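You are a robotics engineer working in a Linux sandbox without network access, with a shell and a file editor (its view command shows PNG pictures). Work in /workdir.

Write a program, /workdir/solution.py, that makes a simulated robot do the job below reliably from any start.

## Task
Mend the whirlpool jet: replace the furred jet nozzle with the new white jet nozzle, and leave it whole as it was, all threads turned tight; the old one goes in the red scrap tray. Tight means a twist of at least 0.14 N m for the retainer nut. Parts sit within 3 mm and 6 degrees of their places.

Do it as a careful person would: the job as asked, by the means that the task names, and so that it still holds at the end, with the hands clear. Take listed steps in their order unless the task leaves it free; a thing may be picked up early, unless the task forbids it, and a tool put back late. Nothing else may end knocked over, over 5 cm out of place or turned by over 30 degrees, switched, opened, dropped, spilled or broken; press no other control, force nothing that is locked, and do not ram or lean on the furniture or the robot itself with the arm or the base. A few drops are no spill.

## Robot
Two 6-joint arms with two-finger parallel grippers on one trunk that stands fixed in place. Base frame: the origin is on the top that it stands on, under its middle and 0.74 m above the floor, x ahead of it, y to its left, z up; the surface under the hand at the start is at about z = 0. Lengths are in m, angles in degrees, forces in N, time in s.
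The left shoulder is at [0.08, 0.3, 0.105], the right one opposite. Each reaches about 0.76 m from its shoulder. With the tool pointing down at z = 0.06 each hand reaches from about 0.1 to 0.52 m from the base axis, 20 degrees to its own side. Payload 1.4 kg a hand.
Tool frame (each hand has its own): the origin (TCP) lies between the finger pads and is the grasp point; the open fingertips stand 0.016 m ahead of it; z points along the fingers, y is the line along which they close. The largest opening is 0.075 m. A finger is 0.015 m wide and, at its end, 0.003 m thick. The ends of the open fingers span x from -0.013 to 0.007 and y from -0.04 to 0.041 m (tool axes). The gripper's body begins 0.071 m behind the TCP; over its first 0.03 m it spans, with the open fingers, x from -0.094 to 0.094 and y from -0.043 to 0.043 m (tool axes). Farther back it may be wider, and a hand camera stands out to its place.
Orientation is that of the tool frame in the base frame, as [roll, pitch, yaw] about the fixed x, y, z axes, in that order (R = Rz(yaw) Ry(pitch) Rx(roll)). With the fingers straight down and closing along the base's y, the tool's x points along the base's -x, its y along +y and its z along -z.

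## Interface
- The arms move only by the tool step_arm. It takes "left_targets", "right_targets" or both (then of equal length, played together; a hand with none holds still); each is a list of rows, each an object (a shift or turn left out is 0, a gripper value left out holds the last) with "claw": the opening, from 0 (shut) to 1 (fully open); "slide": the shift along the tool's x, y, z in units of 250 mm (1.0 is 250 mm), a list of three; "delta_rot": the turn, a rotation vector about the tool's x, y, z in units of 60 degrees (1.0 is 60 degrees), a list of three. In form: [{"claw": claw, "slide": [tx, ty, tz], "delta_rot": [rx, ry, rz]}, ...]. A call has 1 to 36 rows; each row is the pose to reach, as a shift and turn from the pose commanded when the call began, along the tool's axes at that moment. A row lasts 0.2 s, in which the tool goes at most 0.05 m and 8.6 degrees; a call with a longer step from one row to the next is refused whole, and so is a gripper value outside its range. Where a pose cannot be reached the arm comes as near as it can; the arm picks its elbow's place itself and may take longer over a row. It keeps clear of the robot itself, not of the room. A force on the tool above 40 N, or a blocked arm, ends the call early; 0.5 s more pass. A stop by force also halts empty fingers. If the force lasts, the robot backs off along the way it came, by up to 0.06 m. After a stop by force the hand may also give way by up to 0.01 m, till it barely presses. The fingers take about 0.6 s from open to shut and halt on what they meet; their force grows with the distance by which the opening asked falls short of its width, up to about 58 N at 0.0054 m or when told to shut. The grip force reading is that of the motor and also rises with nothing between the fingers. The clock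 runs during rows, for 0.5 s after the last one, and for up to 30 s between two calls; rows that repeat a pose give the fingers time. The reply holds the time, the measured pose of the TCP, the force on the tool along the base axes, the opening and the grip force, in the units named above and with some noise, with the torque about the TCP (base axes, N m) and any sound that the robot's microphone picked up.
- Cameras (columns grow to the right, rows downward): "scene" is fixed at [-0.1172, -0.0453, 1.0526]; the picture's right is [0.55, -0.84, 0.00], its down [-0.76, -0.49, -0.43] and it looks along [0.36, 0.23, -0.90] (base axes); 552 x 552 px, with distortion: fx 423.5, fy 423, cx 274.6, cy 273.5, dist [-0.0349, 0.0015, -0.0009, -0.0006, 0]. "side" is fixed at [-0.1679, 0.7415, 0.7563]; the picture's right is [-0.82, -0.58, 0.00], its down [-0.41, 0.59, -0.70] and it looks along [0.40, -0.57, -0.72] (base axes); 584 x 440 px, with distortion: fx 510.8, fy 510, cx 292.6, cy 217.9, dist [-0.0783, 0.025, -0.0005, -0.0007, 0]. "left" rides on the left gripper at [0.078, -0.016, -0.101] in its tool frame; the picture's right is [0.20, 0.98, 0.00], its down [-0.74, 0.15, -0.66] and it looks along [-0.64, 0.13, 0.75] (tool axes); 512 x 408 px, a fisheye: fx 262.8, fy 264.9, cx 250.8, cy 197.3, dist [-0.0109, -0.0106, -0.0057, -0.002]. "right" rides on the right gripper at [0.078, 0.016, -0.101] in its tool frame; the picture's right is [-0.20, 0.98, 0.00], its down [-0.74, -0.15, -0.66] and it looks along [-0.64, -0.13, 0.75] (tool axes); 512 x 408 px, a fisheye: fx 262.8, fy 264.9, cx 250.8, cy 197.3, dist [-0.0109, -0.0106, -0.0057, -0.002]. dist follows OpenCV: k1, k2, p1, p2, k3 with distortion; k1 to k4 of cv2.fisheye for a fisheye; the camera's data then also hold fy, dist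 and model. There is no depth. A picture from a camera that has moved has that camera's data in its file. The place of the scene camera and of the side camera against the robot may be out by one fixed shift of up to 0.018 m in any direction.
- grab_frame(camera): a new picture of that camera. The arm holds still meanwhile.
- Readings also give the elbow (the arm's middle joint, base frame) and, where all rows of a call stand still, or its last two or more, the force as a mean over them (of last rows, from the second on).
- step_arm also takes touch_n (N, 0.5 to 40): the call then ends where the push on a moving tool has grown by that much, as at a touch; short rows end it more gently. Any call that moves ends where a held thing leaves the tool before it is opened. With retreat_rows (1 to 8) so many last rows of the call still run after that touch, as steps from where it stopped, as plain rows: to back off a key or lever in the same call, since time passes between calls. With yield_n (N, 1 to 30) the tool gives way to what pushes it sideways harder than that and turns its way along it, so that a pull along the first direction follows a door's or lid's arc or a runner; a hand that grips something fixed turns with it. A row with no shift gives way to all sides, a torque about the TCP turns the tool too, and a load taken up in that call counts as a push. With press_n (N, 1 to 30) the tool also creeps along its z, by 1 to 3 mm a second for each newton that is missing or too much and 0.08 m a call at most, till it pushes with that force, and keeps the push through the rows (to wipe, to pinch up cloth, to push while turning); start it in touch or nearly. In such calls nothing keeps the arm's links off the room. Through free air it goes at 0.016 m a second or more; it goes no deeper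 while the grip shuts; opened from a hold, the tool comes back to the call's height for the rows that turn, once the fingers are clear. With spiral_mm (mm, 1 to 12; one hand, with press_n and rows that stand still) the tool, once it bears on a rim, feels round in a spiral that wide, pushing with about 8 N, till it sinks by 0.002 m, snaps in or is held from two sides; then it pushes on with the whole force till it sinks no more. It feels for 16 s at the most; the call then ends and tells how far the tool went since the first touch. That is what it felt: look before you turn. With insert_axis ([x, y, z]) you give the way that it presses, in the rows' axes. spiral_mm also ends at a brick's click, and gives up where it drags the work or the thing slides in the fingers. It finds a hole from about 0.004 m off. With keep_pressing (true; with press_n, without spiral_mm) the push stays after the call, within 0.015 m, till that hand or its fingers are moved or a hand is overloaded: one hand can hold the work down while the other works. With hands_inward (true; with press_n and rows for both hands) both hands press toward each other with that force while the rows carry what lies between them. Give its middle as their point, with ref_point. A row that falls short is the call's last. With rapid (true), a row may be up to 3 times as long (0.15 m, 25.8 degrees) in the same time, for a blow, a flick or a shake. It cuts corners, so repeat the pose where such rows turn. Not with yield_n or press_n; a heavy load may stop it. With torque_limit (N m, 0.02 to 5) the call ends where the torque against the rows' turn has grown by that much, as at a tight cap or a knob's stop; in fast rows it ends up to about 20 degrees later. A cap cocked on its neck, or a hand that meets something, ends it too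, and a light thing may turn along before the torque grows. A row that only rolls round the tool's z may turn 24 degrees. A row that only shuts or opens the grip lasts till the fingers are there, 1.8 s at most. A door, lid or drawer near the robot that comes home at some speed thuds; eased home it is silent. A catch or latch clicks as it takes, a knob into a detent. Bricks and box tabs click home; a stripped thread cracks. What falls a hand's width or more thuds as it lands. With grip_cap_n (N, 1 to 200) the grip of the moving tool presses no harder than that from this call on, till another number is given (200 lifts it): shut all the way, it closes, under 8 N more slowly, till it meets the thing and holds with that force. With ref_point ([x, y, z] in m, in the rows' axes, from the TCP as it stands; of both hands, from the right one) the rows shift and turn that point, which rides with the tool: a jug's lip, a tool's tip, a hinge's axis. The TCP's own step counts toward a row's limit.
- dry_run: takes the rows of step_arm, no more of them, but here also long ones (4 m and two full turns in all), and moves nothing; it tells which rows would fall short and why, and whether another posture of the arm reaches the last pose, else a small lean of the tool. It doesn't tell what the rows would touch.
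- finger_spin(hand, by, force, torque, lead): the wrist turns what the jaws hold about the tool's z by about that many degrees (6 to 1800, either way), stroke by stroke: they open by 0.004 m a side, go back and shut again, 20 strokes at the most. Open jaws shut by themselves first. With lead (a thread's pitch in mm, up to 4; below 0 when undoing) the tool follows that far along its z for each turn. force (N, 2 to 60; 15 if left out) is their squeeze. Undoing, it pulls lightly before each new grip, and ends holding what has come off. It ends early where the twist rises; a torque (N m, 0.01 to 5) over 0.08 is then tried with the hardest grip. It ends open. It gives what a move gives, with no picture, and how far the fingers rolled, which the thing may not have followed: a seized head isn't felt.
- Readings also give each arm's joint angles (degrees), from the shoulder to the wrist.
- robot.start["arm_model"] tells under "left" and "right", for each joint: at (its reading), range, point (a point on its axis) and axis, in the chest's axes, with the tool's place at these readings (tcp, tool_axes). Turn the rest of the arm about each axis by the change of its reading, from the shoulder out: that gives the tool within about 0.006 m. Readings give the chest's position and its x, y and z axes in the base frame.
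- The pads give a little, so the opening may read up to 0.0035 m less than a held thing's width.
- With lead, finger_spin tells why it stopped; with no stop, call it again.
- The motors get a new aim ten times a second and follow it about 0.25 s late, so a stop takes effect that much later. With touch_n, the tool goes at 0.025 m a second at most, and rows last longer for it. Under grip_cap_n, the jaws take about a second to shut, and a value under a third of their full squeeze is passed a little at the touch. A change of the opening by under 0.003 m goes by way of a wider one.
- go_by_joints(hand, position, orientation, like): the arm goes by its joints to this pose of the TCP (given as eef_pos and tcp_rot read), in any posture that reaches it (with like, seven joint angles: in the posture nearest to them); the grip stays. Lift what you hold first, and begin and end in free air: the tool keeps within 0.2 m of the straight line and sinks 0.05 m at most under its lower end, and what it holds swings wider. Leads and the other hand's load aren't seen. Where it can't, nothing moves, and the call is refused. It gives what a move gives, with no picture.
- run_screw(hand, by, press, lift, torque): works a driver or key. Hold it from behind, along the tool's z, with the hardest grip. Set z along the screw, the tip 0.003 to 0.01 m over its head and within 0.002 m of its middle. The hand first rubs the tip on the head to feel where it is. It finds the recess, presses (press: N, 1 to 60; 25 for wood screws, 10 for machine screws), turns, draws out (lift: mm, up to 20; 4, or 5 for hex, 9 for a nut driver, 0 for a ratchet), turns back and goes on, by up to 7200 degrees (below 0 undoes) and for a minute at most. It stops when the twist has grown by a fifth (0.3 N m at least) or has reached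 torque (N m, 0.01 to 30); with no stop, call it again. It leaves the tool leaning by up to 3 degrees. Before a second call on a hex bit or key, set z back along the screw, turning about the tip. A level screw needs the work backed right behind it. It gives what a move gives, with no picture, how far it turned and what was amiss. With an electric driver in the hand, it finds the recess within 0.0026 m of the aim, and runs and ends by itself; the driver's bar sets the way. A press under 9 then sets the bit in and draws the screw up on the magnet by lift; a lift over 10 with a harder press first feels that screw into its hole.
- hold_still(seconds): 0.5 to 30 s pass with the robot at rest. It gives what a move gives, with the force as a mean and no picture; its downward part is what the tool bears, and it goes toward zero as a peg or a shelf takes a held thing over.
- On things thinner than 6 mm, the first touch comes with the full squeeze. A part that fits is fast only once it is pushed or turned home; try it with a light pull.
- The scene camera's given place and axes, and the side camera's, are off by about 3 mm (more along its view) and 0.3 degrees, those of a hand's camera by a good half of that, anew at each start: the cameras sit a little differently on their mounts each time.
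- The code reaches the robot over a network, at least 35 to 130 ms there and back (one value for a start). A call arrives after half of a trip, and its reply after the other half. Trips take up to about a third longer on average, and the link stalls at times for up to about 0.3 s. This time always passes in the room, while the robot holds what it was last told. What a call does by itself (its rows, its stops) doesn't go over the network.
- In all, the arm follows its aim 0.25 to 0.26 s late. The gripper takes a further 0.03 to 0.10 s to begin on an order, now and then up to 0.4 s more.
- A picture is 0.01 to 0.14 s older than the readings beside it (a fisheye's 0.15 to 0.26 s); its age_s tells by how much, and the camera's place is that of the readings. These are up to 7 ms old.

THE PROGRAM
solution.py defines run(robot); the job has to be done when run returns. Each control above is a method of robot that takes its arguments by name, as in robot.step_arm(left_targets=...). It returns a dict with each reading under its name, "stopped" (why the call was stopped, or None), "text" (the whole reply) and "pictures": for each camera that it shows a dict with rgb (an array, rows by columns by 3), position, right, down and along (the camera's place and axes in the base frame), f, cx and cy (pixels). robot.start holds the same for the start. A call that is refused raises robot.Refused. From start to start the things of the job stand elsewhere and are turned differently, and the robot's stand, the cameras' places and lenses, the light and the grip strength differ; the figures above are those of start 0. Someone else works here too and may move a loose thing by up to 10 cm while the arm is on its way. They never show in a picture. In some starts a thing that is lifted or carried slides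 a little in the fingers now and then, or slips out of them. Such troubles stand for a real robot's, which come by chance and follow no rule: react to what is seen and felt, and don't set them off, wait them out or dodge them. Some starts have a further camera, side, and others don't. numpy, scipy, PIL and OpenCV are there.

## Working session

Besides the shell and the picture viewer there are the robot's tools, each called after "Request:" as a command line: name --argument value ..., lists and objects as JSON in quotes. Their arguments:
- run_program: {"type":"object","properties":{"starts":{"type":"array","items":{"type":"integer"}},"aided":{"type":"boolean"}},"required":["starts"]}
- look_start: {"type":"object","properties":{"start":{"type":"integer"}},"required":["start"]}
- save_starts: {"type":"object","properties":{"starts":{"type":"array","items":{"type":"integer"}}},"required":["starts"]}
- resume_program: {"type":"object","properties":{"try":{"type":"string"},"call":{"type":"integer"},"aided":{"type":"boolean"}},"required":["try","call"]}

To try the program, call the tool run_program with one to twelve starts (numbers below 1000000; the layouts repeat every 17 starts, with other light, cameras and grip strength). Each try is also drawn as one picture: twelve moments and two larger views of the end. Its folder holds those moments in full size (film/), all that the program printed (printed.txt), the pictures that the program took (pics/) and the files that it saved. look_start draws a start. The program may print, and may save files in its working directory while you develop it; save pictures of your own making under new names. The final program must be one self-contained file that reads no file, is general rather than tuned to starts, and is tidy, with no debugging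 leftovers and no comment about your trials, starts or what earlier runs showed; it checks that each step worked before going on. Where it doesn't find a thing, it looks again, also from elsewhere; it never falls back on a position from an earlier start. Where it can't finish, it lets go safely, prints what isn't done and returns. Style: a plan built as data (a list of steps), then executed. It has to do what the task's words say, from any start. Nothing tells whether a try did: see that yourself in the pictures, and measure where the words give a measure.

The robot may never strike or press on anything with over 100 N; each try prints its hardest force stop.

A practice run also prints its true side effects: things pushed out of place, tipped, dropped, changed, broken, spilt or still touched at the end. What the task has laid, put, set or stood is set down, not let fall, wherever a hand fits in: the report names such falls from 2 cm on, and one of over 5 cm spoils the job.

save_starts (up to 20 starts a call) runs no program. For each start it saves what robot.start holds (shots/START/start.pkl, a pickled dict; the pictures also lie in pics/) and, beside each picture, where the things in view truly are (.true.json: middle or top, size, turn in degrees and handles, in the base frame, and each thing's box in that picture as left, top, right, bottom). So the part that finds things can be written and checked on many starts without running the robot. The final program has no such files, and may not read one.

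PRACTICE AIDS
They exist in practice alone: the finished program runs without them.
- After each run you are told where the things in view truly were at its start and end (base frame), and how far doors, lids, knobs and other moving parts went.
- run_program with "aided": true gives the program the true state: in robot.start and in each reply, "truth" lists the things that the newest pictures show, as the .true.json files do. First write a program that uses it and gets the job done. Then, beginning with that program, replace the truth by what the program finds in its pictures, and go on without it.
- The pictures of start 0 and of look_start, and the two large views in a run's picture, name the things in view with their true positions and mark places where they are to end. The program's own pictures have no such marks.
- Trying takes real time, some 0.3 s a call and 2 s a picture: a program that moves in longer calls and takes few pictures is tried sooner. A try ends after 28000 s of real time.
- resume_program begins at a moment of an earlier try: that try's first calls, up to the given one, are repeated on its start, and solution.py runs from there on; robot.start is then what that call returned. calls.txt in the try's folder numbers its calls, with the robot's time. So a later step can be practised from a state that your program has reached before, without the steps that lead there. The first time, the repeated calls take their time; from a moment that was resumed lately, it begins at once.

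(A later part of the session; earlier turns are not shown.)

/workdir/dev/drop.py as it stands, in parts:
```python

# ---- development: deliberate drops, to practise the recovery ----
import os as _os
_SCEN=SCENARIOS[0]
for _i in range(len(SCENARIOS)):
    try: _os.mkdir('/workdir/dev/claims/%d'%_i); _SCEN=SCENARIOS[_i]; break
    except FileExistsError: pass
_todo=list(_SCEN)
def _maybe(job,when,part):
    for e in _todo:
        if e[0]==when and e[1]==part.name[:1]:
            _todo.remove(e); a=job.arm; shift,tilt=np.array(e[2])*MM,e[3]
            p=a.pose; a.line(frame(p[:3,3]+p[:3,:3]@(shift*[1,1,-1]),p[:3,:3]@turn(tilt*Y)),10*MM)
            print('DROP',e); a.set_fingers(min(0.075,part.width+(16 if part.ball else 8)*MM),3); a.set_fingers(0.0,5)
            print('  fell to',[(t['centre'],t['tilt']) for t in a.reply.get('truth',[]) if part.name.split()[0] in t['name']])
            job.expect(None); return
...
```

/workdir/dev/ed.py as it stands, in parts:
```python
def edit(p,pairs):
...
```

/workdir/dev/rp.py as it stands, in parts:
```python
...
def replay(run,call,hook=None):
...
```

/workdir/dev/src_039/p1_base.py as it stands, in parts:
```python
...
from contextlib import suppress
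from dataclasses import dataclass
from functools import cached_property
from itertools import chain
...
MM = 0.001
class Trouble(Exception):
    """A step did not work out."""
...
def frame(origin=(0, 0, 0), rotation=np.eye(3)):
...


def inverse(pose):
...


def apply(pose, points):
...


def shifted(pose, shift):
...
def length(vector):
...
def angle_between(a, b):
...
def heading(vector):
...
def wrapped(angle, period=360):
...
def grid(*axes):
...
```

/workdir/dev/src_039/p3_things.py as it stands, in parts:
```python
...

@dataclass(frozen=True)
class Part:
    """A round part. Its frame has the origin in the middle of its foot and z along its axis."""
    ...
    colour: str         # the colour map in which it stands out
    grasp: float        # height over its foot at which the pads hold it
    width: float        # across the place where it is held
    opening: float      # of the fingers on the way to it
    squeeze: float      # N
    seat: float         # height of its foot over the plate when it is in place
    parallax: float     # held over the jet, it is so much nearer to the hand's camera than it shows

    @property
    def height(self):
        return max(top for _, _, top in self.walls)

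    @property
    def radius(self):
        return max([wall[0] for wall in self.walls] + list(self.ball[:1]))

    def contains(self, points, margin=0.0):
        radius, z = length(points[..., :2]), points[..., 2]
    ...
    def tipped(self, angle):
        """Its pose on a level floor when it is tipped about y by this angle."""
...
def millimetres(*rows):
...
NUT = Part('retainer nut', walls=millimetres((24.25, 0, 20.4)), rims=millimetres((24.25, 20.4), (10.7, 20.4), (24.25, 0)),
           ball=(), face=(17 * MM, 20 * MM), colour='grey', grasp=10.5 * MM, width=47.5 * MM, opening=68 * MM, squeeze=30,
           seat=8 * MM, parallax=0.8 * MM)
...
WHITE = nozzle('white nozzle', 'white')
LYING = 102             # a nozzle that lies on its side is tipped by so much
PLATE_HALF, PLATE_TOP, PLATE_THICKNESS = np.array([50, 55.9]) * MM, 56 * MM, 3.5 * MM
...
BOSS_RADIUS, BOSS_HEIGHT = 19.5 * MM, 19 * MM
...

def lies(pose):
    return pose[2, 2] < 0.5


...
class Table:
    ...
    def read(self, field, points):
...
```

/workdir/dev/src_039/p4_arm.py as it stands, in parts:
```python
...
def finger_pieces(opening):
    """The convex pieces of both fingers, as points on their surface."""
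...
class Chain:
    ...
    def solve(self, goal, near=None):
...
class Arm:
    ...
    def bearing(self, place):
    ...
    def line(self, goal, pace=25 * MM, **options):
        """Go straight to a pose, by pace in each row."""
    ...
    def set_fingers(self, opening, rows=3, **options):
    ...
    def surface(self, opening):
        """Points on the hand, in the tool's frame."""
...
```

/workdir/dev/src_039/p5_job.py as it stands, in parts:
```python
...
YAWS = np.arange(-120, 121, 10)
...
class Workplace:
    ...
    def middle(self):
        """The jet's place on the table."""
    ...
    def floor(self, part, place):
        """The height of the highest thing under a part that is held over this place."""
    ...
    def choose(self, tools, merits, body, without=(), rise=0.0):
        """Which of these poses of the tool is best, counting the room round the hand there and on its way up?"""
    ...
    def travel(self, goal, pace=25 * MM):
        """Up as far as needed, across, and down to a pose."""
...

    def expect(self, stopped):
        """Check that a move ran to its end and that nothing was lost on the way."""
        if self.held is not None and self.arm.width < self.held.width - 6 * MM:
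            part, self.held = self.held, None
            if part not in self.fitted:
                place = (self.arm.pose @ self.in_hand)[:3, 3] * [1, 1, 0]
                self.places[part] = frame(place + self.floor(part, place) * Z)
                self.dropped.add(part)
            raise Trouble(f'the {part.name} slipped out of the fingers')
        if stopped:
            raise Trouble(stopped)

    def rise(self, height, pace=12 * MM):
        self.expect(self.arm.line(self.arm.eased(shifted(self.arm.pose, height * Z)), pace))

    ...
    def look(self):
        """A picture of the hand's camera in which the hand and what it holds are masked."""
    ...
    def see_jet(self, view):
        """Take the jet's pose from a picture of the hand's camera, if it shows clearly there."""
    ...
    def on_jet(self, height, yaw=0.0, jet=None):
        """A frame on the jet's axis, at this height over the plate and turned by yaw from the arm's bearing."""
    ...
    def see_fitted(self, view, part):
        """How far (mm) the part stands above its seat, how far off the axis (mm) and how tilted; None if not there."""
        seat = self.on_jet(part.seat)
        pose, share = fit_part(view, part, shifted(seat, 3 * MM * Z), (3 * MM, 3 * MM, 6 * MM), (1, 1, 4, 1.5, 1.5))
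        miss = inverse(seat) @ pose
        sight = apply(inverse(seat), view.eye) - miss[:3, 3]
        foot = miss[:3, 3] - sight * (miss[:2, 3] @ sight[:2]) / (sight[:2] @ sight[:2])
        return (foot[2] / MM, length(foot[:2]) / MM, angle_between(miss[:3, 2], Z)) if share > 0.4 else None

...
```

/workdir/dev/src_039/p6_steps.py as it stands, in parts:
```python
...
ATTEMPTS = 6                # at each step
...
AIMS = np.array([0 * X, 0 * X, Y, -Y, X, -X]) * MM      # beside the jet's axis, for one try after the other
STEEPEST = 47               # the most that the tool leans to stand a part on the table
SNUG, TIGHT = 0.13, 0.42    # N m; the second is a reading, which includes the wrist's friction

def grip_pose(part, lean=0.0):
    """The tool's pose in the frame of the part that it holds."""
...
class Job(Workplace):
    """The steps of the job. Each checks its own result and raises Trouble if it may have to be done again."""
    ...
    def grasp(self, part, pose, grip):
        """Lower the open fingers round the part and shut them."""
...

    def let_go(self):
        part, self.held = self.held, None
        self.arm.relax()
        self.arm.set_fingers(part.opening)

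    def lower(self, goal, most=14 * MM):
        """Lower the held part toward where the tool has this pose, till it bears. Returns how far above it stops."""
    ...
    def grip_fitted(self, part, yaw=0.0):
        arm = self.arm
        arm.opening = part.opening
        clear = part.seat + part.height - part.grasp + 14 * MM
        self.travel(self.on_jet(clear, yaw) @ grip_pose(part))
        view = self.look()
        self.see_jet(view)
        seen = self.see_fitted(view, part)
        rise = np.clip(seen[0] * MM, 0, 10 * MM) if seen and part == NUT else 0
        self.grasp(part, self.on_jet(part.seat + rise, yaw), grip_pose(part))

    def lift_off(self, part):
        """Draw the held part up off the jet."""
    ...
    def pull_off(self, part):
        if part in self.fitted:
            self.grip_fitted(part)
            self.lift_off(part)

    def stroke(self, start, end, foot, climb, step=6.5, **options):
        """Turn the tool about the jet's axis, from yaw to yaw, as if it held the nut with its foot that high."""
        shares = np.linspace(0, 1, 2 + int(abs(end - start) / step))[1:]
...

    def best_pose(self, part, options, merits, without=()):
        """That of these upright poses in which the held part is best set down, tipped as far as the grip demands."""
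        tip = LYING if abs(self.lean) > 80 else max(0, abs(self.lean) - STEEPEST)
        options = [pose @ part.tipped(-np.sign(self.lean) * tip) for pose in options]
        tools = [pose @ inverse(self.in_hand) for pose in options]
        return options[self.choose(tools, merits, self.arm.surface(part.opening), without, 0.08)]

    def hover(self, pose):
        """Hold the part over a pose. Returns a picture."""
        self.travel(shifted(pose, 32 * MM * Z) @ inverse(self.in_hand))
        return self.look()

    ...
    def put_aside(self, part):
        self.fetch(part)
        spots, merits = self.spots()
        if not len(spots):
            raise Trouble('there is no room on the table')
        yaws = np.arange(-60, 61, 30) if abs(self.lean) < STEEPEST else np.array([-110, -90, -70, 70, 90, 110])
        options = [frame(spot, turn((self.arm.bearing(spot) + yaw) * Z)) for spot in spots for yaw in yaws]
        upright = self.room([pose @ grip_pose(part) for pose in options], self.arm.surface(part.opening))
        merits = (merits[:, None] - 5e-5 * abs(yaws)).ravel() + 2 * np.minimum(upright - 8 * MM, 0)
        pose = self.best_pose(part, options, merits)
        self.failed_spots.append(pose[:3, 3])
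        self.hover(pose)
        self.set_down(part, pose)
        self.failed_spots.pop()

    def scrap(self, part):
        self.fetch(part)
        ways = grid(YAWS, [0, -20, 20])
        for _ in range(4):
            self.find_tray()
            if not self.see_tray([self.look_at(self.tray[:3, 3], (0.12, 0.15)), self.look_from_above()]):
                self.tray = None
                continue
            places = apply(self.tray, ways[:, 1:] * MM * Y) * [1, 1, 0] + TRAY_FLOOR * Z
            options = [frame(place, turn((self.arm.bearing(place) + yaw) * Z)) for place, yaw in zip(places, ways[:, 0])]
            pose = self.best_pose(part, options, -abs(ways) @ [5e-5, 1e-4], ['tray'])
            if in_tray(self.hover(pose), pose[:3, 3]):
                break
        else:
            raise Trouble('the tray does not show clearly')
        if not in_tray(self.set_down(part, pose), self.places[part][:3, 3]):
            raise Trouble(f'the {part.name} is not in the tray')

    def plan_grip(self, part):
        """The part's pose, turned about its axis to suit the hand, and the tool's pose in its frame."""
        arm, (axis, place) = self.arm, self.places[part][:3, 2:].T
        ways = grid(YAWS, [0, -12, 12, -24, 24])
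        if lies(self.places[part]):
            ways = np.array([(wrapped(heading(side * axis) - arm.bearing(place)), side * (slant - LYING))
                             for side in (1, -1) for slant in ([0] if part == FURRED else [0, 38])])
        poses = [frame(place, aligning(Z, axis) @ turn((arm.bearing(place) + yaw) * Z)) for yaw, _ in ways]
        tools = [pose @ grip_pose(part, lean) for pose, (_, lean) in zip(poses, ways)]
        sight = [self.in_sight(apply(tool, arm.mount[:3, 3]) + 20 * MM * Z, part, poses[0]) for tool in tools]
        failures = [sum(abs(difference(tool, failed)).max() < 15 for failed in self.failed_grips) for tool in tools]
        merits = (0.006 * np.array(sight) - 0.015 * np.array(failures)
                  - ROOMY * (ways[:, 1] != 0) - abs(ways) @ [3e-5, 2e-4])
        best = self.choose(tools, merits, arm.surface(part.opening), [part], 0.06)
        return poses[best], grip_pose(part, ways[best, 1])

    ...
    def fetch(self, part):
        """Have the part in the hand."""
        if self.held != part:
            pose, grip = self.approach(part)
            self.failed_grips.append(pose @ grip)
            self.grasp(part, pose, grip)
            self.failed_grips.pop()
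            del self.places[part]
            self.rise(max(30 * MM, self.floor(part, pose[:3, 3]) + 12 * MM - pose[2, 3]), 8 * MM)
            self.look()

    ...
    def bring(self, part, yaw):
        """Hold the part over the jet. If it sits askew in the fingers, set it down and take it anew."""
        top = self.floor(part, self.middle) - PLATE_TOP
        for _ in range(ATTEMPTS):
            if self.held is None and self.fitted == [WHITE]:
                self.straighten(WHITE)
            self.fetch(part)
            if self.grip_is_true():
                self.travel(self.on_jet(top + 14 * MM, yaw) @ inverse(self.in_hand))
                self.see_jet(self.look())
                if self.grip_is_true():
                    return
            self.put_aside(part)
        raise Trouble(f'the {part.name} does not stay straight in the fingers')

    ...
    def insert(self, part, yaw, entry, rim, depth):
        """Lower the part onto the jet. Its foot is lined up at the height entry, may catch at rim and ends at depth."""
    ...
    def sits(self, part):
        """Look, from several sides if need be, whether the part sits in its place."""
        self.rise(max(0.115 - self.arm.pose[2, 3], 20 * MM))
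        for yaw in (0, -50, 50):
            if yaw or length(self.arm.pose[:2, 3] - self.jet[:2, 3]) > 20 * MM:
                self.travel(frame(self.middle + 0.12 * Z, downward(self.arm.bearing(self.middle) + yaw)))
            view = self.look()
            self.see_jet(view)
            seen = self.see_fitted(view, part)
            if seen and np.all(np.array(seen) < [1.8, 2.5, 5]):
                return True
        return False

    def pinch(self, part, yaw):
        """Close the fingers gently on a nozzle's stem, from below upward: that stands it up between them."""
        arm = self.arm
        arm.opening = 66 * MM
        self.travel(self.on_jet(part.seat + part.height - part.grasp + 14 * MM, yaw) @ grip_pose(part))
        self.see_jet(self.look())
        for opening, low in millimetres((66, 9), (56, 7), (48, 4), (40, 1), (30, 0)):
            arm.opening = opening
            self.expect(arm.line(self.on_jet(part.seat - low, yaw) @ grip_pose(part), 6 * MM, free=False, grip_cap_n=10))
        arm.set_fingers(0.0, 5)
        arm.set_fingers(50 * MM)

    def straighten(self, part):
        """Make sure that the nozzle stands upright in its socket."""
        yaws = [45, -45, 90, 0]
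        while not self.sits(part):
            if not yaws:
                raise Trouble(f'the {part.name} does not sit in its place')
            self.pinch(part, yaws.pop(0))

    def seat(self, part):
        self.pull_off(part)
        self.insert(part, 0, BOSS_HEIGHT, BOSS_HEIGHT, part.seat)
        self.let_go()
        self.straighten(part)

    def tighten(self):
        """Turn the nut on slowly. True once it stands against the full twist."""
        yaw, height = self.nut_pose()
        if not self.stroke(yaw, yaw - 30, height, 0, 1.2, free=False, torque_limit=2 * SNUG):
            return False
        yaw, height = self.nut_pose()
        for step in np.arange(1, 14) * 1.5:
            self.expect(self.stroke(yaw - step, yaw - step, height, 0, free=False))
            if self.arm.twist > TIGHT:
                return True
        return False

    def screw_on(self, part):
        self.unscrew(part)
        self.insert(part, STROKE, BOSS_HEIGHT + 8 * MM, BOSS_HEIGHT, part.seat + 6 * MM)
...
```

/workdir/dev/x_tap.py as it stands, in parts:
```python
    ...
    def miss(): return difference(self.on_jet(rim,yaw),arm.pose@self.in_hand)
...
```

```bash
cd /workdir && cat > /tmp/e.py <<'E'
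exec(open('dev/ed.py').read())
edit('src/p1_base.py',[("from dataclasses import dataclass\n","from dataclasses import dataclass, replace\n")])
edit('src/p3_things.py',[
("@dataclass(frozen=True)\nclass Part:","@dataclass(frozen=True, eq=False)\nclass Part:"),
("""    @property
    def height(self):""","""    def __eq__(self, other):
        return isinstance(other, Part) and self.name == other.name

    def __hash__(self):
        return hash(self.name)

    def resting(self, pose):
        \"\"\"The part as it is held when it is taken up from this pose: a nozzle that lies is held by its ball.\"\"\"
        return replace(self, grasp=self.ball[1], width=25 * MM, opening=46 * MM) if self.ball and lies(pose) else self

    @property
    def height(self):"""),
("def lies(pose):\n    return pose[2, 2] < 0.5","def lies(pose):\n    return pose[2, 2] < 0.3"),
])
edit('src/p5_job.py',[
(("    def expect(self, stopped):","    def rise(self"),'''    def lose(self, part, place):
        """Note that a part has come to rest somewhere near this place, any way up."""
        self.places[part] = frame(place * [1, 1, 0] + self.floor(part, place) * Z)
        self.dropped.add(part)

    def expect(self, stopped):
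        """Check that a move ran to its end and that nothing was lost on the way."""
        if self.held is not None and self.arm.width < self.held.width - 6 * MM:
            part, self.held = self.held, None
            place = apply(self.arm.pose @ self.in_hand, 9 * MM * Z)
            if part in self.fitted:
                pass
            elif part.ball and length(place[:2] - self.middle[:2]) < BOSS_RADIUS:
                self.fitted.append(part)
            else:
                self.lose(part, place)
            raise Trouble(f'the {part.name} slipped out of the fingers')
        if stopped:
            raise Trouble(stopped)

'''),
("angle_between(miss[:3, 2], Z)) if share > 0.4 else None","angle_between(miss[:3, 2], Z)) if share > 0.45 else None"),
])
edit('src/p6_steps.py',[
("STEEPEST = 47               # the most that the tool leans to stand a part on the table\n",""),
("""    def let_go(self):
        part, self.held = self.held, None""","""    def let_go(self):
        part, self.held = self.held, None"""),
("""        if part in self.fitted:
            self.grip_fitted(part)
            self.lift_off(part)
""","""        if part in self.fitted:
            if part.ball:
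                self.straighten(part)
            self.grip_fitted(part)
            self.lift_off(part)
"""),
(("    def best_pose(self","    def hover("),'''    def best_pose(self, options, merits, without=(), tip=LYING):
        """That of these upright poses in which the held part is best let go; tipped if it is held crosswise."""
        if abs(self.lean) > 60:
            options = [pose @ self.held.tipped(-np.sign(self.lean) * tip) for pose in options]
        tools = [pose @ inverse(self.in_hand) for pose in options]
        return options[self.choose(tools, merits, self.arm.surface(self.held.opening), without, 0.08)]

'''),
("""        yaws = np.arange(-60, 61, 30) if abs(self.lean) < STEEPEST else np.array([-110, -90, -70, 70, 90, 110])
""","""        yaws = np.arange(-60, 61, 30)
"""),
("pose = self.best_pose(part, options, merits)","pose = self.best_pose(options, merits)"),
("""    def scrap(self, part):
        self.fetch(part)
""","""    def scrap(self, part):
        self.pull_off(part)
        self.fetch(part)
"""),
("self.best_pose(part, options, -abs","self.best_pose(options, -abs"),
(("        ways = grid(YAWS, [0, -12","        poses = [frame(place, aligning"),'''        part, ways = part.resting(self.places[part]), grid(YAWS, [0, -12, 12, -24, 24])
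        if lies(self.places[part]):
            ways = np.array([(wrapped(heading(side * axis) - arm.bearing(place)), -side * LYING) for side in (1, -1)])
'''),
("""            arm.opening = part.opening
            self.travel(shifted(pose @ grip, over), 15 * MM)""","""            arm.opening = part.resting(pose).opening
            self.travel(shifted(pose @ grip, over), 15 * MM)"""),
("            self.grasp(part, pose, grip)\n","            self.grasp(part.resting(pose), pose, grip)\n"),
("""            if self.held is None and self.fitted == [WHITE]:
                self.straighten(WHITE)
""","""            if self.held is None and part == NUT:
                if part in self.dropped:
                    self.put_aside(part)
                self.seat(WHITE)
"""),
("""        top = self.floor(part, self.middle) - PLATE_TOP
        for _ in range(ATTEMPTS):""","""        for _ in range(ATTEMPTS):"""),
("                self.travel(self.on_jet(top + 14 * MM, yaw) @ inverse(self.in_hand))","                top = self.floor(part, self.middle) - PLATE_TOP\n                self.travel(self.on_jet(top + 14 * MM, yaw) @ inverse(self.in_hand))"),
("np.all(np.array(seen) < [1.8, 2.5, 5])","np.all(np.array(seen) < [4 if part.ball else 1.8, 2.5, 5])"),
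(("    def pinch(self","    def tighten("),'''    def pinch(self, part, yaw):
        """Close the fingers gently on a nozzle's stem, from below upward, to stand it up. True if it is felt there."""
        arm = self.arm
        arm.opening = 66 * MM
        self.travel(self.on_jet(part.seat + part.height - part.grasp + 14 * MM, yaw) @ grip_pose(part))
        self.see_jet(self.look())
        for opening, low in millimetres((66, 9), (56, 7), (48, 4), (40, 1), (30, 0)):
            arm.opening = opening
            self.expect(arm.line(self.on_jet(part.seat - low, yaw) @ grip_pose(part), 6 * MM, free=False, grip_cap_n=10))
        arm.set_fingers(0.0, 5)
        felt = abs(arm.width - part.width) < 2 * MM
        arm.set_fingers(50 * MM)
        return felt

    def straighten(self, part):
        """Make sure that a nozzle stands upright in its socket: by sight, or by feeling its stem from two sides."""
        for yaws in ((45, -45), (90, 0), (-45, 45)):
            if self.sits(part) or all([self.pinch(part, yaw) for yaw in yaws]):
                return
        self.fitted.remove(part)
        self.lose(part, self.middle)
        raise Trouble(f'the {part.name} does not sit in its place')

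    def lay_in(self, part):
        """Lay a nozzle that is held crosswise into the socket, its ball first and its stem on the rim."""
        yaws = YAWS[::2]
        ball = -np.sign(self.lean) * part.ball[1] * np.sin(np.radians(LAID_IN))
        options = [self.on_jet(BOSS_HEIGHT - 4 * MM, yaw) @ frame(-ball * X) for yaw in yaws]
        pose = self.best_pose(options, -5e-5 * abs(yaws), ['stack'], LAID_IN)
        self.hover(pose)
        self.expect(self.arm.line(shifted(pose, 8 * MM * Z) @ inverse(self.in_hand), 4 * MM))
        self.lower(pose @ inverse(self.in_hand), 5 * MM)
        self.fitted.append(part)

    def seat(self, part):
        if part not in self.fitted:
            self.fetch(part)
            if abs(self.lean) > 60:
                self.lay_in(part)
            else:
                self.insert(part, 0, BOSS_HEIGHT, BOSS_HEIGHT, part.seat)
            self.let_go()
        self.straighten(part)

'''),
("SNUG, TIGHT =","LAID_IN = 75                # a nozzle that was taken up lying goes into the socket tipped by so much\nSNUG, TIGHT ="),
])
E
python3 /tmp/e.py && sed -n '/def plan_grip/,/def confirm/p' src/p6_steps.py
```

```text
    def plan_grip(self, part):
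        """The part's pose, turned about its axis to suit the hand, and the tool's pose in its frame."""
        arm, (axis, place) = self.arm, self.places[part][:3, 2:].T
        part, ways = part.resting(self.places[part]), grid(YAWS, [0, -12, 12, -24, 24])
        if lies(self.places[part]):
            ways = np.array([(wrapped(heading(side * axis) - arm.bearing(place)), -side * LYING) for side in (1, -1)])
        poses = [frame(place, aligning(Z, axis) @ turn((arm.bearing(place) + yaw) * Z)) for yaw, _ in ways]
        tools = [pose @ grip_pose(part, lean) for pose, (_, lean) in zip(poses, ways)]
        sight = [self.in_sight(apply(tool, arm.mount[:3, 3]) + 20 * MM * Z, part, poses[0]) for tool in tools]
        failures = [sum(abs(difference(tool, failed)).max() < 15 for failed in self.failed_grips) for tool in tools]
        merits = (0.006 * np.array(sight) - 0.015 * np.array(failures)
                  - ROOMY * (ways[:, 1] != 0) - abs(ways) @ [3e-5, 2e-4])
        best = self.choose(tools, merits, arm.surface(part.opening), [part], 0.06)
        return poses[best], grip_pose(part, ways[best, 1])

    def confirm(self, part, pose):
```

```bash
cd /workdir && cat > /tmp/e.py <<'E'
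exec(open('dev/ed.py').read())
edit('src/p5_job.py',[
(("            place = apply(self.arm.pose @ self.in_hand, 9","            raise Trouble(f'the {part.name} slipped"),'''            if part not in self.fitted:
                place = (self.arm.pose @ self.in_hand)[:3, 3] * [1, 1, 0]
                if part.ball and length(place - self.middle) < BOSS_RADIUS:
                    self.fitted.append(part)
                else:
                    self.lose(part, place)
'''),
("frame(place * [1, 1, 0] + self.floor(part, place) * Z)","frame(place + self.floor(part, place) * Z)"),
("somewhere near this place, any way up","any way up, somewhere over or near this place on the table"),
])
E
python3 /tmp/e.py; cat >> dev/drop.py <<'E'
_line=Job.line_up
def _u(job,*a): _maybe(job,'line',job.held); _line(job,*a)
Job.line_up=_u
E
cat > dev/scen.py <<'E'

SCENARIOS=[
 [('lift','f',(5,0,0),0),('fetch','w',(0,0,0),-45)],
 [('lift','r',(0,0,0),0),('fetch','w',(0,0,10),-40),('line','t',(5,0,0),0)],
 [('line','w',(4,0,0),0),('line','r',(0,0,0),0),('line','t',(0,0,0),0)],
 [('lift','f',(0,30,10),0),('fetch','w',(0,0,5),35),('fetch','r',(0,0,10),0),('fetch','t',(0,0,10),0)],
 [('lift','f',(-25,0,10),0),('line','w',(-22,0,0),0),('line','r',(8,0,0),0)],
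 [],[],[],[],
]
E
python3 - <<'E'
exec(open('/workdir/dev/rp.py').read())
import io,contextlib
with contextlib.redirect_stdout(io.StringIO()):
    job,past=replay('039_85',240)
job.arm.keeps_off_itself=lambda *p: True
job.fitted=[]
for side in (1,-1):
    job.held=WHITE.resting(WHITE.tipped(LYING)); job.in_hand=inverse(grip_pose(job.held,side*LYING))
    yaws=YAWS[::2]; ball=-np.sign(job.lean)*WHITE.ball[1]*np.sin(np.radians(LAID_IN))
    options=[job.on_jet(BOSS_HEIGHT-4*MM,y)@frame(-ball*X) for y in yaws]
    pose=job.best_pose(options,-5e-5*abs(yaws),['stack'],LAID_IN); t=pose@inverse(job.in_hand)
    print(job.lean,'ball',apply(inverse(job.jet)@pose,9*MM*Z)*1000,'axis',pose[:3,2],'tool z',t[:3,2],'lowest finger',apply(inverse(job.jet)@t,np.vstack(finger_pieces(0.025)))[:,2].min()*1000, job.arm.actual.solve(t))
E
rm -rf dev/claims; mkdir dev/claims; dev/mk.sh None scen.py drop.py; cp -r src dev/src_040
```

```text
102.0 ball [-0.    0.   27.87] axis [-0.68  0.69  0.25] tool z [-0.31  0.31 -0.9 ] lowest finger 20.015809965297713 [ 20.97   9.7  111.78  83.35 101.36 -24.31]
-102.0 ball [-0.    0.   27.87] axis [ 0.68 -0.68  0.27] tool z [ 0.33 -0.33 -0.89] lowest finger 19.78881471434639 [ -5.9  -34.94 137.28  59.97  69.69 -49.95]
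diverged 039_85 (200, 'step_arm')
```

Request:
run_program --starts '[92,93,94,95,96,97,98,99]' --aided true

```text
start 92: the program ran to its end; ended at 722 s after 674 calls; force stops 0; side effects: none; picture: runs/040_start92/film.png
truly, at the start (base frame, m): white jet nozzle middle [0.349, 0.127, 0.018], turned 0.0 degrees; retainer nut middle [0.28, 0.137, 0.074], turned -90.0 degrees; chrome trim ring middle [0.28, 0.137, 0.073], turned -90.0 degrees; furred jet nozzle middle [0.28, 0.137, 0.083], turned -90.0 degrees; jet scrap top [0.26, 0.284, 0.004], turned -94.0 degrees; red scrap tray middle [0.26, 0.284, 0.013], turned -94.0 degrees; white mosaic tile middle [0.358, -0.238, 0.006], turned -87.0 degrees; green mosaic tile middle [0.438, -0.238, 0.006], turned -88.0 degrees; green mosaic tile middle [0.278, -0.238, 0.006], turned -95.0 degrees; blue mosaic tile middle [0.358, -0.153, 0.006], turned -86.0 degrees; blue mosaic tile middle [0.438, -0.153, 0.006], turned -92.0 degrees; drain leaflet middle [0.594, -0.393, 0.133], turned -90.0 degrees; white mosaic tile middle [0.278, -0.153, 0.006], turned -93.0 degrees; drain cover middle [0.41, -0.483, 0.004], turned -90.0 degrees; spacer block middle [0.195, -0.253, 0.007], turned 0.0 degrees; spacer block middle [0.195, -0.353, 0.007], turned 0.0 degrees
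truly, at the end (base frame, m): white jet nozzle middle [0.349, 0.127, 0.018], turned 0.0 degrees; retainer nut middle [0.197, -0.001, 0.011], turned -142.0 degrees; chrome trim ring middle [0.145, 0.142, 0.017], turned -147.0 degrees; furred jet nozzle middle [0.285, 0.132, 0.081], turned -49.0 degrees; jet scrap top [0.26, 0.284, 0.004], turned -94.0 degrees; white mosaic tile middle [0.358, -0.238, 0.006], turned -87.0 degrees; green mosaic tile middle [0.438, -0.238, 0.006], turned -88.0 degrees; green mosaic tile middle [0.278, -0.238, 0.006], turned -95.0 degrees; blue mosaic tile middle [0.358, -0.153, 0.006], turned -86.0 degrees; blue mosaic tile middle [0.438, -0.153, 0.006], turned -92.0 degrees; drain leaflet middle [0.594, -0.393, 0.133], turned -90.0 degrees; white mosaic tile middle [0.278, -0.153, 0.006], turned -93.0 degrees; drain cover middle [0.41, -0.483, 0.004], turned -90.0 degrees; hair basket middle [0.2, -0.153, 0.023], turned -90.0 degrees; spacer block middle [0.195, -0.253, 0.007], turned 0.0 degrees; spacer block middle [0.195, -0.353, 0.007], turned 0.0 degrees

start 93: the program ran to its end; ended at 658 s after 507 calls; force stops 0; side effects: none; picture: runs/040_start93/film.png
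truly, at the start (base frame, m): white jet nozzle middle [0.252, 0.084, 0.018], turned -63.0 degrees; chrome trim ring middle [0.23, 0.287, 0.073], turned -90.0 degrees; furred jet nozzle middle [0.23, 0.287, 0.083], turned -90.0 degrees; jet scrap top [0.225, 0.439, 0.004], turned -74.0 degrees; jet leaflet middle [0.5, 0.282, 0.133], turned -80.0 degrees; drain cover middle [0.36, -0.333, 0.004], turned -90.0 degrees; drain leaflet middle [0.544, -0.243, 0.133], turned -90.0 degrees; green mosaic tile middle [0.388, -0.088, 0.006], turned -88.0 degrees; white mosaic tile middle [0.308, -0.088, 0.006], turned -87.0 degrees; red scrap tray middle [0.225, 0.439, 0.013], turned -74.0 degrees; green mosaic tile middle [0.228, -0.088, 0.006], turned -95.0 degrees; spacer block middle [0.145, -0.203, 0.007], turned 0.0 degrees; blue mosaic tile middle [0.388, -0.003, 0.006], turned -92.0 degrees; blue mosaic tile middle [0.308, -0.003, 0.006], turned -86.0 degrees; spacer block middle [0.145, -0.103, 0.007], turned 0.0 degrees; white mosaic tile middle [0.228, -0.003, 0.006], turned -93.0 degrees
truly, at the end (base frame, m): white jet nozzle middle [0.23, 0.287, 0.083], turned -32.0 degrees; retainer nut middle [0.23, 0.287, 0.074], turned -25.0 degrees; chrome trim ring middle [0.23, 0.287, 0.073], turned -89.0 degrees; furred jet nozzle middle [0.227, 0.438, 0.022], turned -109.0 degrees; jet scrap top [0.225, 0.439, 0.004], turned -74.0 degrees; drain cover middle [0.36, -0.333, 0.004], turned -90.0 degrees; drain leaflet middle [0.544, -0.243, 0.133], turned -90.0 degrees; red scrap tray middle [0.225, 0.439, 0.013], turned -74.0 degrees; green mosaic tile middle [0.388, -0.088, 0.006], turned -88.0 degrees; white mosaic tile middle [0.308, -0.088, 0.006], turned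 -87.0 degrees; jet leaflet middle [0.5, 0.282, 0.133], turned -80.0 degrees; green mosaic tile middle [0.228, -0.088, 0.006], turned -95.0 degrees; spacer block middle [0.145, -0.203, 0.007], turned 0.0 degrees; blue mosaic tile middle [0.388, -0.003, 0.006], turned -92.0 degrees; blue mosaic tile middle [0.308, -0.003, 0.006], turned -86.0 degrees; white mosaic tile middle [0.228, -0.003, 0.006], turned -93.0 degrees

start 94: the program ran to its end; ended at 377 s after 290 calls; force stops 0; side effects: jet furred was dropped, not set down; picture: runs/040_start94/film.png
truly, at the start (base frame, m): white jet nozzle middle [0.141, 0.162, 0.018], turned -163.0 degrees; chrome trim ring middle [0.23, 0.187, 0.073], turned -90.0 degrees; furred jet nozzle middle [0.23, 0.187, 0.083], turned -90.0 degrees; jet scrap top [0.192, 0.364, 0.004], turned -86.0 degrees; drain leaflet middle [0.544, -0.343, 0.133], turned -90.0 degrees; green mosaic tile middle [0.388, -0.188, 0.006], turned -88.0 degrees; jet leaflet middle [0.505, 0.18, 0.133], turned -84.0 degrees; white mosaic tile middle [0.308, -0.188, 0.006], turned -87.0 degrees; drain cover middle [0.36, -0.433, 0.004], turned -90.0 degrees; blue mosaic tile middle [0.388, -0.103, 0.006], turned -92.0 degrees; green mosaic tile middle [0.228, -0.188, 0.006], turned -95.0 degrees; blue mosaic tile middle [0.308, -0.103, 0.006], turned -86.0 degrees; red scrap tray middle [0.192, 0.364, 0.013], turned -86.0 degrees; spacer block middle [0.145, -0.303, 0.007], turned 0.0 degrees; white mosaic tile middle [0.228, -0.103, 0.006], turned -93.0 degrees; spacer block middle [0.145, -0.203, 0.007], turned 0.0 degrees
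truly, at the end (base frame, m): seat ring middle [0.23, 0.187, 0.061], turned -90.0 degrees; white jet nozzle middle [0.141, 0.162, 0.018], turned -163.0 degrees; retainer nut middle [-0.042, 0.167, 0.011], turned 119.0 degrees; chrome trim ring middle [0.229, 0.037, 0.017], turned -114.0 degrees; furred jet nozzle middle [0.192, 0.291, 0.011], turned 170.0 degrees; jet scrap top [0.192, 0.364, 0.004], turned -86.0 degrees; drain leaflet middle [0.544, -0.343, 0.133], turned -90.0 degrees; green mosaic tile middle [0.388, -0.188, 0.006], turned -88.0 degrees; red scrap tray middle [0.192, 0.364, 0.013], turned -86.0 degrees; white mosaic tile middle [0.308, -0.188, 0.006], turned -87.0 degrees; drain cover middle [0.36, -0.433, 0.004], turned -90.0 degrees; blue mosaic tile middle [0.388, -0.103, 0.006], turned -92.0 degrees; green mosaic tile middle [0.228, -0.188, 0.006], turned -95.0 degrees; blue mosaic tile middle [0.308, -0.103, 0.006], turned -86.0 degrees; spacer block middle [0.145, -0.303, 0.007], turned 0.0 degrees; white mosaic tile middle [0.228, -0.103, 0.006], turned -93.0 degrees

start 95: the program ran to its end; ended at 960 s after 914 calls; force stops 0; side effects: none; picture: runs/040_start95/film.png
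truly, at the start (base frame, m): white jet nozzle middle [0.193, 0.018, 0.018], turned -137.0 degrees; retainer nut middle [0.28, 0.137, 0.074], turned -90.0 degrees; chrome trim ring middle [0.28, 0.137, 0.073], turned -90.0 degrees; furred jet nozzle middle [0.28, 0.137, 0.083], turned -90.0 degrees; jet scrap top [0.241, 0.311, 0.004], turned -95.0 degrees; white mosaic tile middle [0.358, -0.238, 0.006], turned -87.0 degrees; green mosaic tile middle [0.438, -0.238, 0.006], turned -88.0 degrees; green mosaic tile middle [0.278, -0.238, 0.006], turned -95.0 degrees; red scrap tray middle [0.241, 0.311, 0.013], turned -95.0 degrees; blue mosaic tile middle [0.358, -0.153, 0.006], turned -86.0 degrees; blue mosaic tile middle [0.438, -0.153, 0.006], turned -92.0 degrees; drain leaflet middle [0.594, -0.393, 0.133], turned -90.0 degrees; white mosaic tile middle [0.278, -0.153, 0.006], turned -93.0 degrees; jet leaflet middle [0.557, 0.129, 0.133], turned -99.0 degrees; drain cover middle [0.41, -0.483, 0.004], turned -90.0 degrees; spacer block middle [0.195, -0.253, 0.007], turned 0.0 degrees
truly, at the end (base frame, m): white jet nozzle middle [0.28, 0.137, 0.083], turned -125.0 degrees; retainer nut middle [0.28, 0.137, 0.074], turned 88.0 degrees; chrome trim ring middle [0.269, 0.144, 0.089], turned -96.0 degrees; furred jet nozzle middle [0.237, 0.312, 0.022], turned -46.0 degrees; jet scrap top [0.241, 0.311, 0.004], turned -95.0 degrees; white mosaic tile middle [0.358, -0.238, 0.006], turned -87.0 degrees; green mosaic tile middle [0.438, -0.238, 0.006], turned -88.0 degrees; green mosaic tile middle [0.278, -0.238, 0.006], turned -95.0 degrees; blue mosaic tile middle [0.358, -0.153, 0.006], turned -86.0 degrees; blue mosaic tile middle [0.438, -0.153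, 0.006], turned -92.0 degrees; drain leaflet middle [0.594, -0.393, 0.133], turned -90.0 degrees; white mosaic tile middle [0.278, -0.153, 0.006], turned -93.0 degrees; red scrap tray middle [0.241, 0.311, 0.013], turned -95.0 degrees; drain cover middle [0.41, -0.483, 0.004], turned -90.0 degrees; spacer block middle [0.195, -0.253, 0.007], turned 0.0 degrees; spacer block middle [0.195, -0.353, 0.007], turned 0.0 degrees

start 96: the program ran to its end; ended at 696 s after 578 calls; force stops 0; side effects: none; picture: runs/040_start96/film.png
truly, at the start (base frame, m): white jet nozzle middle [0.165, 0.381, 0.018], turned -139.0 degrees; retainer nut middle [0.28, 0.337, 0.074], turned -90.0 degrees; chrome trim ring middle [0.28, 0.337, 0.073], turned -90.0 degrees; furred jet nozzle middle [0.28, 0.337, 0.083], turned -90.0 degrees; jet scrap top [0.2, 0.5, 0.004], turned -79.0 degrees; drain cover middle [0.41, -0.283, 0.004], turned -90.0 degrees; jet leaflet middle [0.582, 0.311, 0.133], turned -86.0 degrees; drain leaflet middle [0.594, -0.193, 0.133], turned -90.0 degrees; spacer block middle [0.195, -0.153, 0.007], turned 0.0 degrees; blue mosaic tile middle [0.358, 0.047, 0.006], turned -86.0 degrees; blue mosaic tile middle [0.438, 0.047, 0.006], turned -92.0 degrees; green mosaic tile middle [0.438, -0.038, 0.006], turned -88.0 degrees; white mosaic tile middle [0.358, -0.038, 0.006], turned -87.0 degrees; white mosaic tile middle [0.278, 0.047, 0.006], turned -93.0 degrees; red scrap tray middle [0.2, 0.5, 0.013], turned -79.0 degrees; green mosaic tile middle [0.278, -0.038, 0.006], turned -95.0 degrees
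truly, at the end (base frame, m): white jet nozzle middle [0.28, 0.337, 0.083], turned 162.0 degrees; retainer nut middle [0.28, 0.337, 0.074], turned 20.0 degrees; chrome trim ring middle [0.28, 0.337, 0.073], turned -91.0 degrees; furred jet nozzle middle [0.181, 0.489, 0.022], turned -153.0 degrees; jet scrap top [0.2, 0.5, 0.004], turned -79.0 degrees; drain cover middle [0.41, -0.283, 0.004], turned -90.0 degrees; drain leaflet middle [0.594, -0.193, 0.133], turned -90.0 degrees; red scrap tray middle [0.2, 0.5, 0.013], turned -79.0 degrees; spacer block middle [0.195, -0.153, 0.007], turned 0.0 degrees; green mosaic tile middle [0.438, -0.038, 0.006], turned -88.0 degrees; white mosaic tile middle [0.358, -0.038, 0.006], turned -87.0 degrees; jet leaflet middle [0.582, 0.311, 0.133], turned -86.0 degrees; green mosaic tile middle [0.278, -0.038, 0.006], turned -95.0 degrees; white mosaic tile middle [0.278, 0.047, 0.006], turned -93.0 degrees; hair basket middle [0.2, 0.047, 0.023], turned -90.0 degrees; spacer block middle [0.195, -0.053, 0.007], turned 0.0 degrees

start 97: the program ran to its end; ended at 1320 s after 1601 calls; force stops 0; side effects: none; picture: runs/040_start97/film.png
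truly, at the start (base frame, m): white jet nozzle middle [0.194, -0.006, 0.018], turned 42.0 degrees; retainer nut middle [0.23, 0.187, 0.074], turned -90.0 degrees; chrome trim ring middle [0.23, 0.187, 0.073], turned -90.0 degrees; furred jet nozzle middle [0.23, 0.187, 0.083], turned -90.0 degrees; jet scrap top [0.24, 0.34, 0.004], turned -101.0 degrees; red scrap tray middle [0.24, 0.34, 0.013], turned -101.0 degrees; drain leaflet middle [0.544, -0.343, 0.133], turned -90.0 degrees; green mosaic tile middle [0.388, -0.188, 0.006], turned -88.0 degrees; white mosaic tile middle [0.308, -0.188, 0.006], turned -87.0 degrees; drain cover middle [0.36, -0.433, 0.004], turned -90.0 degrees; jet leaflet middle [0.492, 0.183, 0.133], turned -83.0 degrees; blue mosaic tile middle [0.388, -0.103, 0.006], turned -92.0 degrees; green mosaic tile middle [0.228, -0.188, 0.006], turned -95.0 degrees; blue mosaic tile middle [0.308, -0.103, 0.006], turned -86.0 degrees; spacer block middle [0.145, -0.303, 0.007], turned 0.0 degrees; white mosaic tile middle [0.228, -0.103, 0.006], turned -93.0 degrees
truly, at the end (base frame, m): white jet nozzle middle [0.232, 0.194, 0.08], turned 44.0 degrees; retainer nut middle [0.229, 0.17, 0.08], turned -15.0 degrees; chrome trim ring middle [0.098, 0.132, 0.017], turned -108.0 degrees; furred jet nozzle middle [0.24, 0.341, 0.022], turned -65.0 degrees; jet scrap top [0.24, 0.34, 0.004], turned -101.0 degrees; hair basket middle [0.15, -0.103, 0.023], turned -90.0 degrees; drain leaflet middle [0.544, -0.343, 0.133], turned -90.0 degrees; spacer block middle [0.145, -0.203, 0.007], turned 0.0 degrees; green mosaic tile middle [0.388, -0.188, 0.006], turned -88.0 degrees; green mosaic tile middle [0.228, -0.188, 0.006], turned -95.0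 degrees; white mosaic tile middle [0.228, -0.103, 0.006], turned -93.0 degrees; white mosaic tile middle [0.308, -0.188, 0.006], turned -87.0 degrees; drain cover middle [0.36, -0.433, 0.004], turned -90.0 degrees; blue mosaic tile middle [0.308, -0.103, 0.006], turned -86.0 degrees; spacer block middle [0.145, -0.303, 0.007], turned 0.0 degrees; blue mosaic tile middle [0.388, -0.103, 0.006], turned -92.0 degrees

start 98: the program ran to its end; ended at 457 s after 370 calls; force stops 0; side effects: jet furred was dropped, not set down; picture: runs/040_start98/film.png
truly, at the start (base frame, m): white jet nozzle middle [0.145, 0.164, 0.018], turned -60.0 degrees; retainer nut middle [0.23, 0.287, 0.074], turned -90.0 degrees; chrome trim ring middle [0.23, 0.287, 0.073], turned -90.0 degrees; furred jet nozzle middle [0.23, 0.287, 0.083], turned -90.0 degrees; jet scrap top [0.171, 0.446, 0.004], turned -97.0 degrees; drain cover middle [0.36, -0.333, 0.004], turned -90.0 degrees; drain leaflet middle [0.544, -0.243, 0.133], turned -90.0 degrees; jet leaflet middle [0.468, 0.277, 0.133], turned -92.0 degrees; red scrap tray middle [0.171, 0.446, 0.013], turned -97.0 degrees; green mosaic tile middle [0.388, -0.088, 0.006], turned -88.0 degrees; white mosaic tile middle [0.308, -0.088, 0.006], turned -87.0 degrees; green mosaic tile middle [0.228, -0.088, 0.006], turned -95.0 degrees; spacer block middle [0.145, -0.203, 0.007], turned 0.0 degrees; blue mosaic tile middle [0.388, -0.003, 0.006], turned -92.0 degrees; blue mosaic tile middle [0.308, -0.003, 0.006], turned -86.0 degrees; white mosaic tile middle [0.228, -0.003, 0.006], turned -93.0 degrees
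truly, at the end (base frame, m): seat ring middle [0.23, 0.287, 0.061], turned -90.0 degrees; white jet nozzle middle [0.145, 0.164, 0.018], turned -60.0 degrees; retainer nut middle [0.147, 0.081, 0.011], turned 175.0 degrees; chrome trim ring middle [0.231, 0.135, 0.017], turned -130.0 degrees; furred jet nozzle middle [0.346, 0.276, 0.018], turned -72.0 degrees; jet scrap top [0.171, 0.446, 0.004], turned -97.0 degrees; drain cover middle [0.36, -0.333, 0.004], turned -90.0 degrees; drain leaflet middle [0.544, -0.243, 0.133], turned -90.0 degrees; jet leaflet middle [0.468, 0.277, 0.133], turned -92.0 degrees; green mosaic tile middle [0.388, -0.088, 0.006], turned -88.0 degrees; white mosaic tile middle [0.308, -0.088, 0.006], turned -87.0 degrees; red scrap tray middle [0.171, 0.446, 0.013], turned -97.0 degrees; green mosaic tile middle [0.228, -0.088, 0.006], turned -95.0 degrees; spacer block middle [0.145, -0.203, 0.007], turned 0.0 degrees; blue mosaic tile middle [0.308, -0.003, 0.006], turned -86.0 degrees; blue mosaic tile middle [0.388, -0.003, 0.006], turned -92.0 degrees

start 99: the program ran to its end; ended at 689 s after 581 calls; force stops 0; side effects: none; picture: runs/040_start99/film.png
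truly, at the start (base frame, m): white jet nozzle middle [0.149, 0.02, 0.018], turned 107.0 degrees; retainer nut middle [0.28, 0.137, 0.074], turned -90.0 degrees; chrome trim ring middle [0.28, 0.137, 0.073], turned -90.0 degrees; furred jet nozzle middle [0.28, 0.137, 0.083], turned -90.0 degrees; jet scrap top [0.243, 0.308, 0.004], turned -78.0 degrees; white mosaic tile middle [0.358, -0.238, 0.006], turned -87.0 degrees; green mosaic tile middle [0.438, -0.238, 0.006], turned -88.0 degrees; green mosaic tile middle [0.278, -0.238, 0.006], turned -95.0 degrees; blue mosaic tile middle [0.358, -0.153, 0.006], turned -86.0 degrees; blue mosaic tile middle [0.438, -0.153, 0.006], turned -92.0 degrees; red scrap tray middle [0.243, 0.308, 0.013], turned -78.0 degrees; drain leaflet middle [0.594, -0.393, 0.133], turned -90.0 degrees; white mosaic tile middle [0.278, -0.153, 0.006], turned -93.0 degrees; drain cover middle [0.41, -0.483, 0.004], turned -90.0 degrees; jet leaflet middle [0.526, 0.098, 0.133], turned -89.0 degrees; spacer block middle [0.195, -0.253, 0.007], turned 0.0 degrees
truly, at the end (base frame, m): white jet nozzle middle [0.28, 0.138, 0.083], turned 142.0 degrees; retainer nut middle [0.28, 0.137, 0.074], turned -18.0 degrees; chrome trim ring middle [0.28, 0.137, 0.073], turned -110.0 degrees; furred jet nozzle middle [0.228, 0.304, 0.022], turned -93.0 degrees; jet scrap top [0.243, 0.308, 0.004], turned -78.0 degrees; white mosaic tile middle [0.358, -0.238, 0.006], turned -87.0 degrees; green mosaic tile middle [0.438, -0.238, 0.006], turned -88.0 degrees; green mosaic tile middle [0.278, -0.238, 0.006], turned -95.0 degrees; blue mosaic tile middle [0.358, -0.153, 0.006], turned -86.0 degrees; blue mosaic tile middle [0.438, -0.153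, 0.006], turned -92.0 degrees; drain leaflet middle [0.594, -0.393, 0.133], turned -90.0 degrees; white mosaic tile middle [0.278, -0.153, 0.006], turned -93.0 degrees; drain cover middle [0.41, -0.483, 0.004], turned -90.0 degrees; red scrap tray middle [0.243, 0.308, 0.013], turned -78.0 degrees; spacer block middle [0.195, -0.253, 0.007], turned 0.0 degrees; spacer block middle [0.195, -0.353, 0.007], turned 0.0 degrees
```

```bash
cd /workdir && for s in 92 93 94 95 96 97 98 99; do echo "#### $s"; grep -nE "DROP|fell to|^\[[0-9]+\] [a-z]|Traceback|Error" runs/040_start$s/log.txt | cut -c1-160; done
```

```text
#### 92
160:[206] DROP ('lift', 'f', (5, 0, 0), 0)
163:[208]   fell to [([0.285, 0.13, 0.081], 61)]
164:[208] take the furred nozzle out: the furred nozzle slipped out of the fingers
190:[232] take the furred nozzle out: the fingers did not close on the furred nozzle
316:[392] take the furred nozzle out: the furred nozzle does not sit in its place
348:[427] put the furred nozzle in the scrap tray: the fingers did not close on the furred nozzle
367:[451] put the furred nozzle in the scrap tray: the fingers did not close on the furred nozzle
387:[477] put the furred nozzle in the scrap tray: the fingers did not close on the furred nozzle
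407:[503] put the furred nozzle in the scrap tray: the fingers did not close on the furred nozzle
430:[535] put the furred nozzle in the scrap tray: the fingers did not close on the furred nozzle
519:[669] put the furred nozzle in the scrap tray: the furred nozzle was not found
523:[674] not done: put the furred nozzle in the scrap tray; seat the white nozzle; screw the retainer nut on tight; snap the trim ring on; stand clear
#### 93
#### 94
164:[210] DROP ('lift', 'f', (0, 30, 10), 0)
167:[212]   fell to [([0.192, 0.291, 0.011], 102)]
168:[212] take the furred nozzle out: the furred nozzle slipped out of the fingers
198:[235] put the furred nozzle in the scrap tray: the hand has no room there
207:[245] put the furred nozzle in the scrap tray: the hand has no room there
216:[255] put the furred nozzle in the scrap tray: the hand has no room there
225:[265] put the furred nozzle in the scrap tray: the hand has no room there
234:[275] put the furred nozzle in the scrap tray: the hand has no room there
243:[285] put the furred nozzle in the scrap tray: the hand has no room there
247:[290] not done: put the furred nozzle in the scrap tray; seat the white nozzle; screw the retainer nut on tight; snap the trim ring on; stand clear
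#### 95
126:[167] DROP ('lift', 'r', (0, 0, 0), 0)
129:[169]   fell to [([0.28, 0.137, 0.08], 0)]
130:[169] unscrew the retainer nut: the retainer nut slipped out of the fingers
244:[302] DROP ('fetch', 'w', (0, 0, 10), -40)
247:[304]   fell to [([0.184, 0.045, 0.011], 102), ([0.358, -0.238, 0.006], 0), ([0.278, -0.153, 0.006], 0)]
248:[304] seat the white nozzle: the white nozzle slipped out of the fingers
469:[585] DROP ('line', 't', (5, 0, 0), 0)
472:[587]   fell to [([0.269, 0.144, 0.089], 39)]
473:[587] snap the trim ring on: the trim ring slipped out of the fingers
531:[657] snap the trim ring on: the trim ring does not stay in its place
579:[720] snap the trim ring on: the trim ring does not stay in its place
627:[783] snap the trim ring on: the trim ring does not stay in its place
675:[846] snap the trim ring on: the trim ring does not stay in its place
723:[909] snap the trim ring on: the trim ring does not stay in its place
727:[914] not done: snap the trim ring on; stand clear
#### 96
#### 97
71:[75] put the trim ring aside: something is in the way of the trim ring
253:[318] DROP ('line', 'w', (4, 0, 0), 0)
256:[320]   fell to [([0.231, 0.195, 0.081], 61), ([0.308, -0.188, 0.006], 0)]
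257:[320] seat the white nozzle: the white nozzle slipped out of the fingers
330:[398] DROP ('line', 'r', (0, 0, 0), 0)
333:[400]   fell to [([0.229, 0.17, 0.08], 46)]
334:[400] screw the retainer nut on tight: the retainer nut slipped out of the fingers
726:[786] screw the retainer nut on tight: the retainer nut was not found
974:[1005] screw the retainer nut on tight: the retainer nut was not found
1216:[1217] screw the retainer nut on tight: the retainer nut was not found
1413:[1405] screw the retainer nut on tight: the retainer nut was not found
1615:[1596] screw the retainer nut on tight: the retainer nut was not found
1619:[1601] not done: screw the retainer nut on tight; snap the trim ring on; stand clear
#### 98
131:[172] unscrew the retainer nut: the retainer nut slipped out of the fingers
146:[190] unscrew the retainer nut: the retainer nut slipped out of the fingers
206:[270] DROP ('lift', 'f', (-25, 0, 10), 0)
209:[272]   fell to [([0.346, 0.276, 0.018], 180)]
210:[272] take the furred nozzle out: the furred nozzle slipped out of the fingers
262:[315] put the furred nozzle in the scrap tray: the hand has no room there
271:[325] put the furred nozzle in the scrap tray: the hand has no room there
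280:[335] put the furred nozzle in the scrap tray: the hand has no room there
289:[345] put the furred nozzle in the scrap tray: the hand has no room there
298:[355] put the furred nozzle in the scrap tray: the hand has no room there
307:[365] put the furred nozzle in the scrap tray: the hand has no room there
311:[370] not done: put the furred nozzle in the scrap tray; seat the white nozzle; screw the retainer nut on tight; snap the trim ring on; stand clear
#### 99
```

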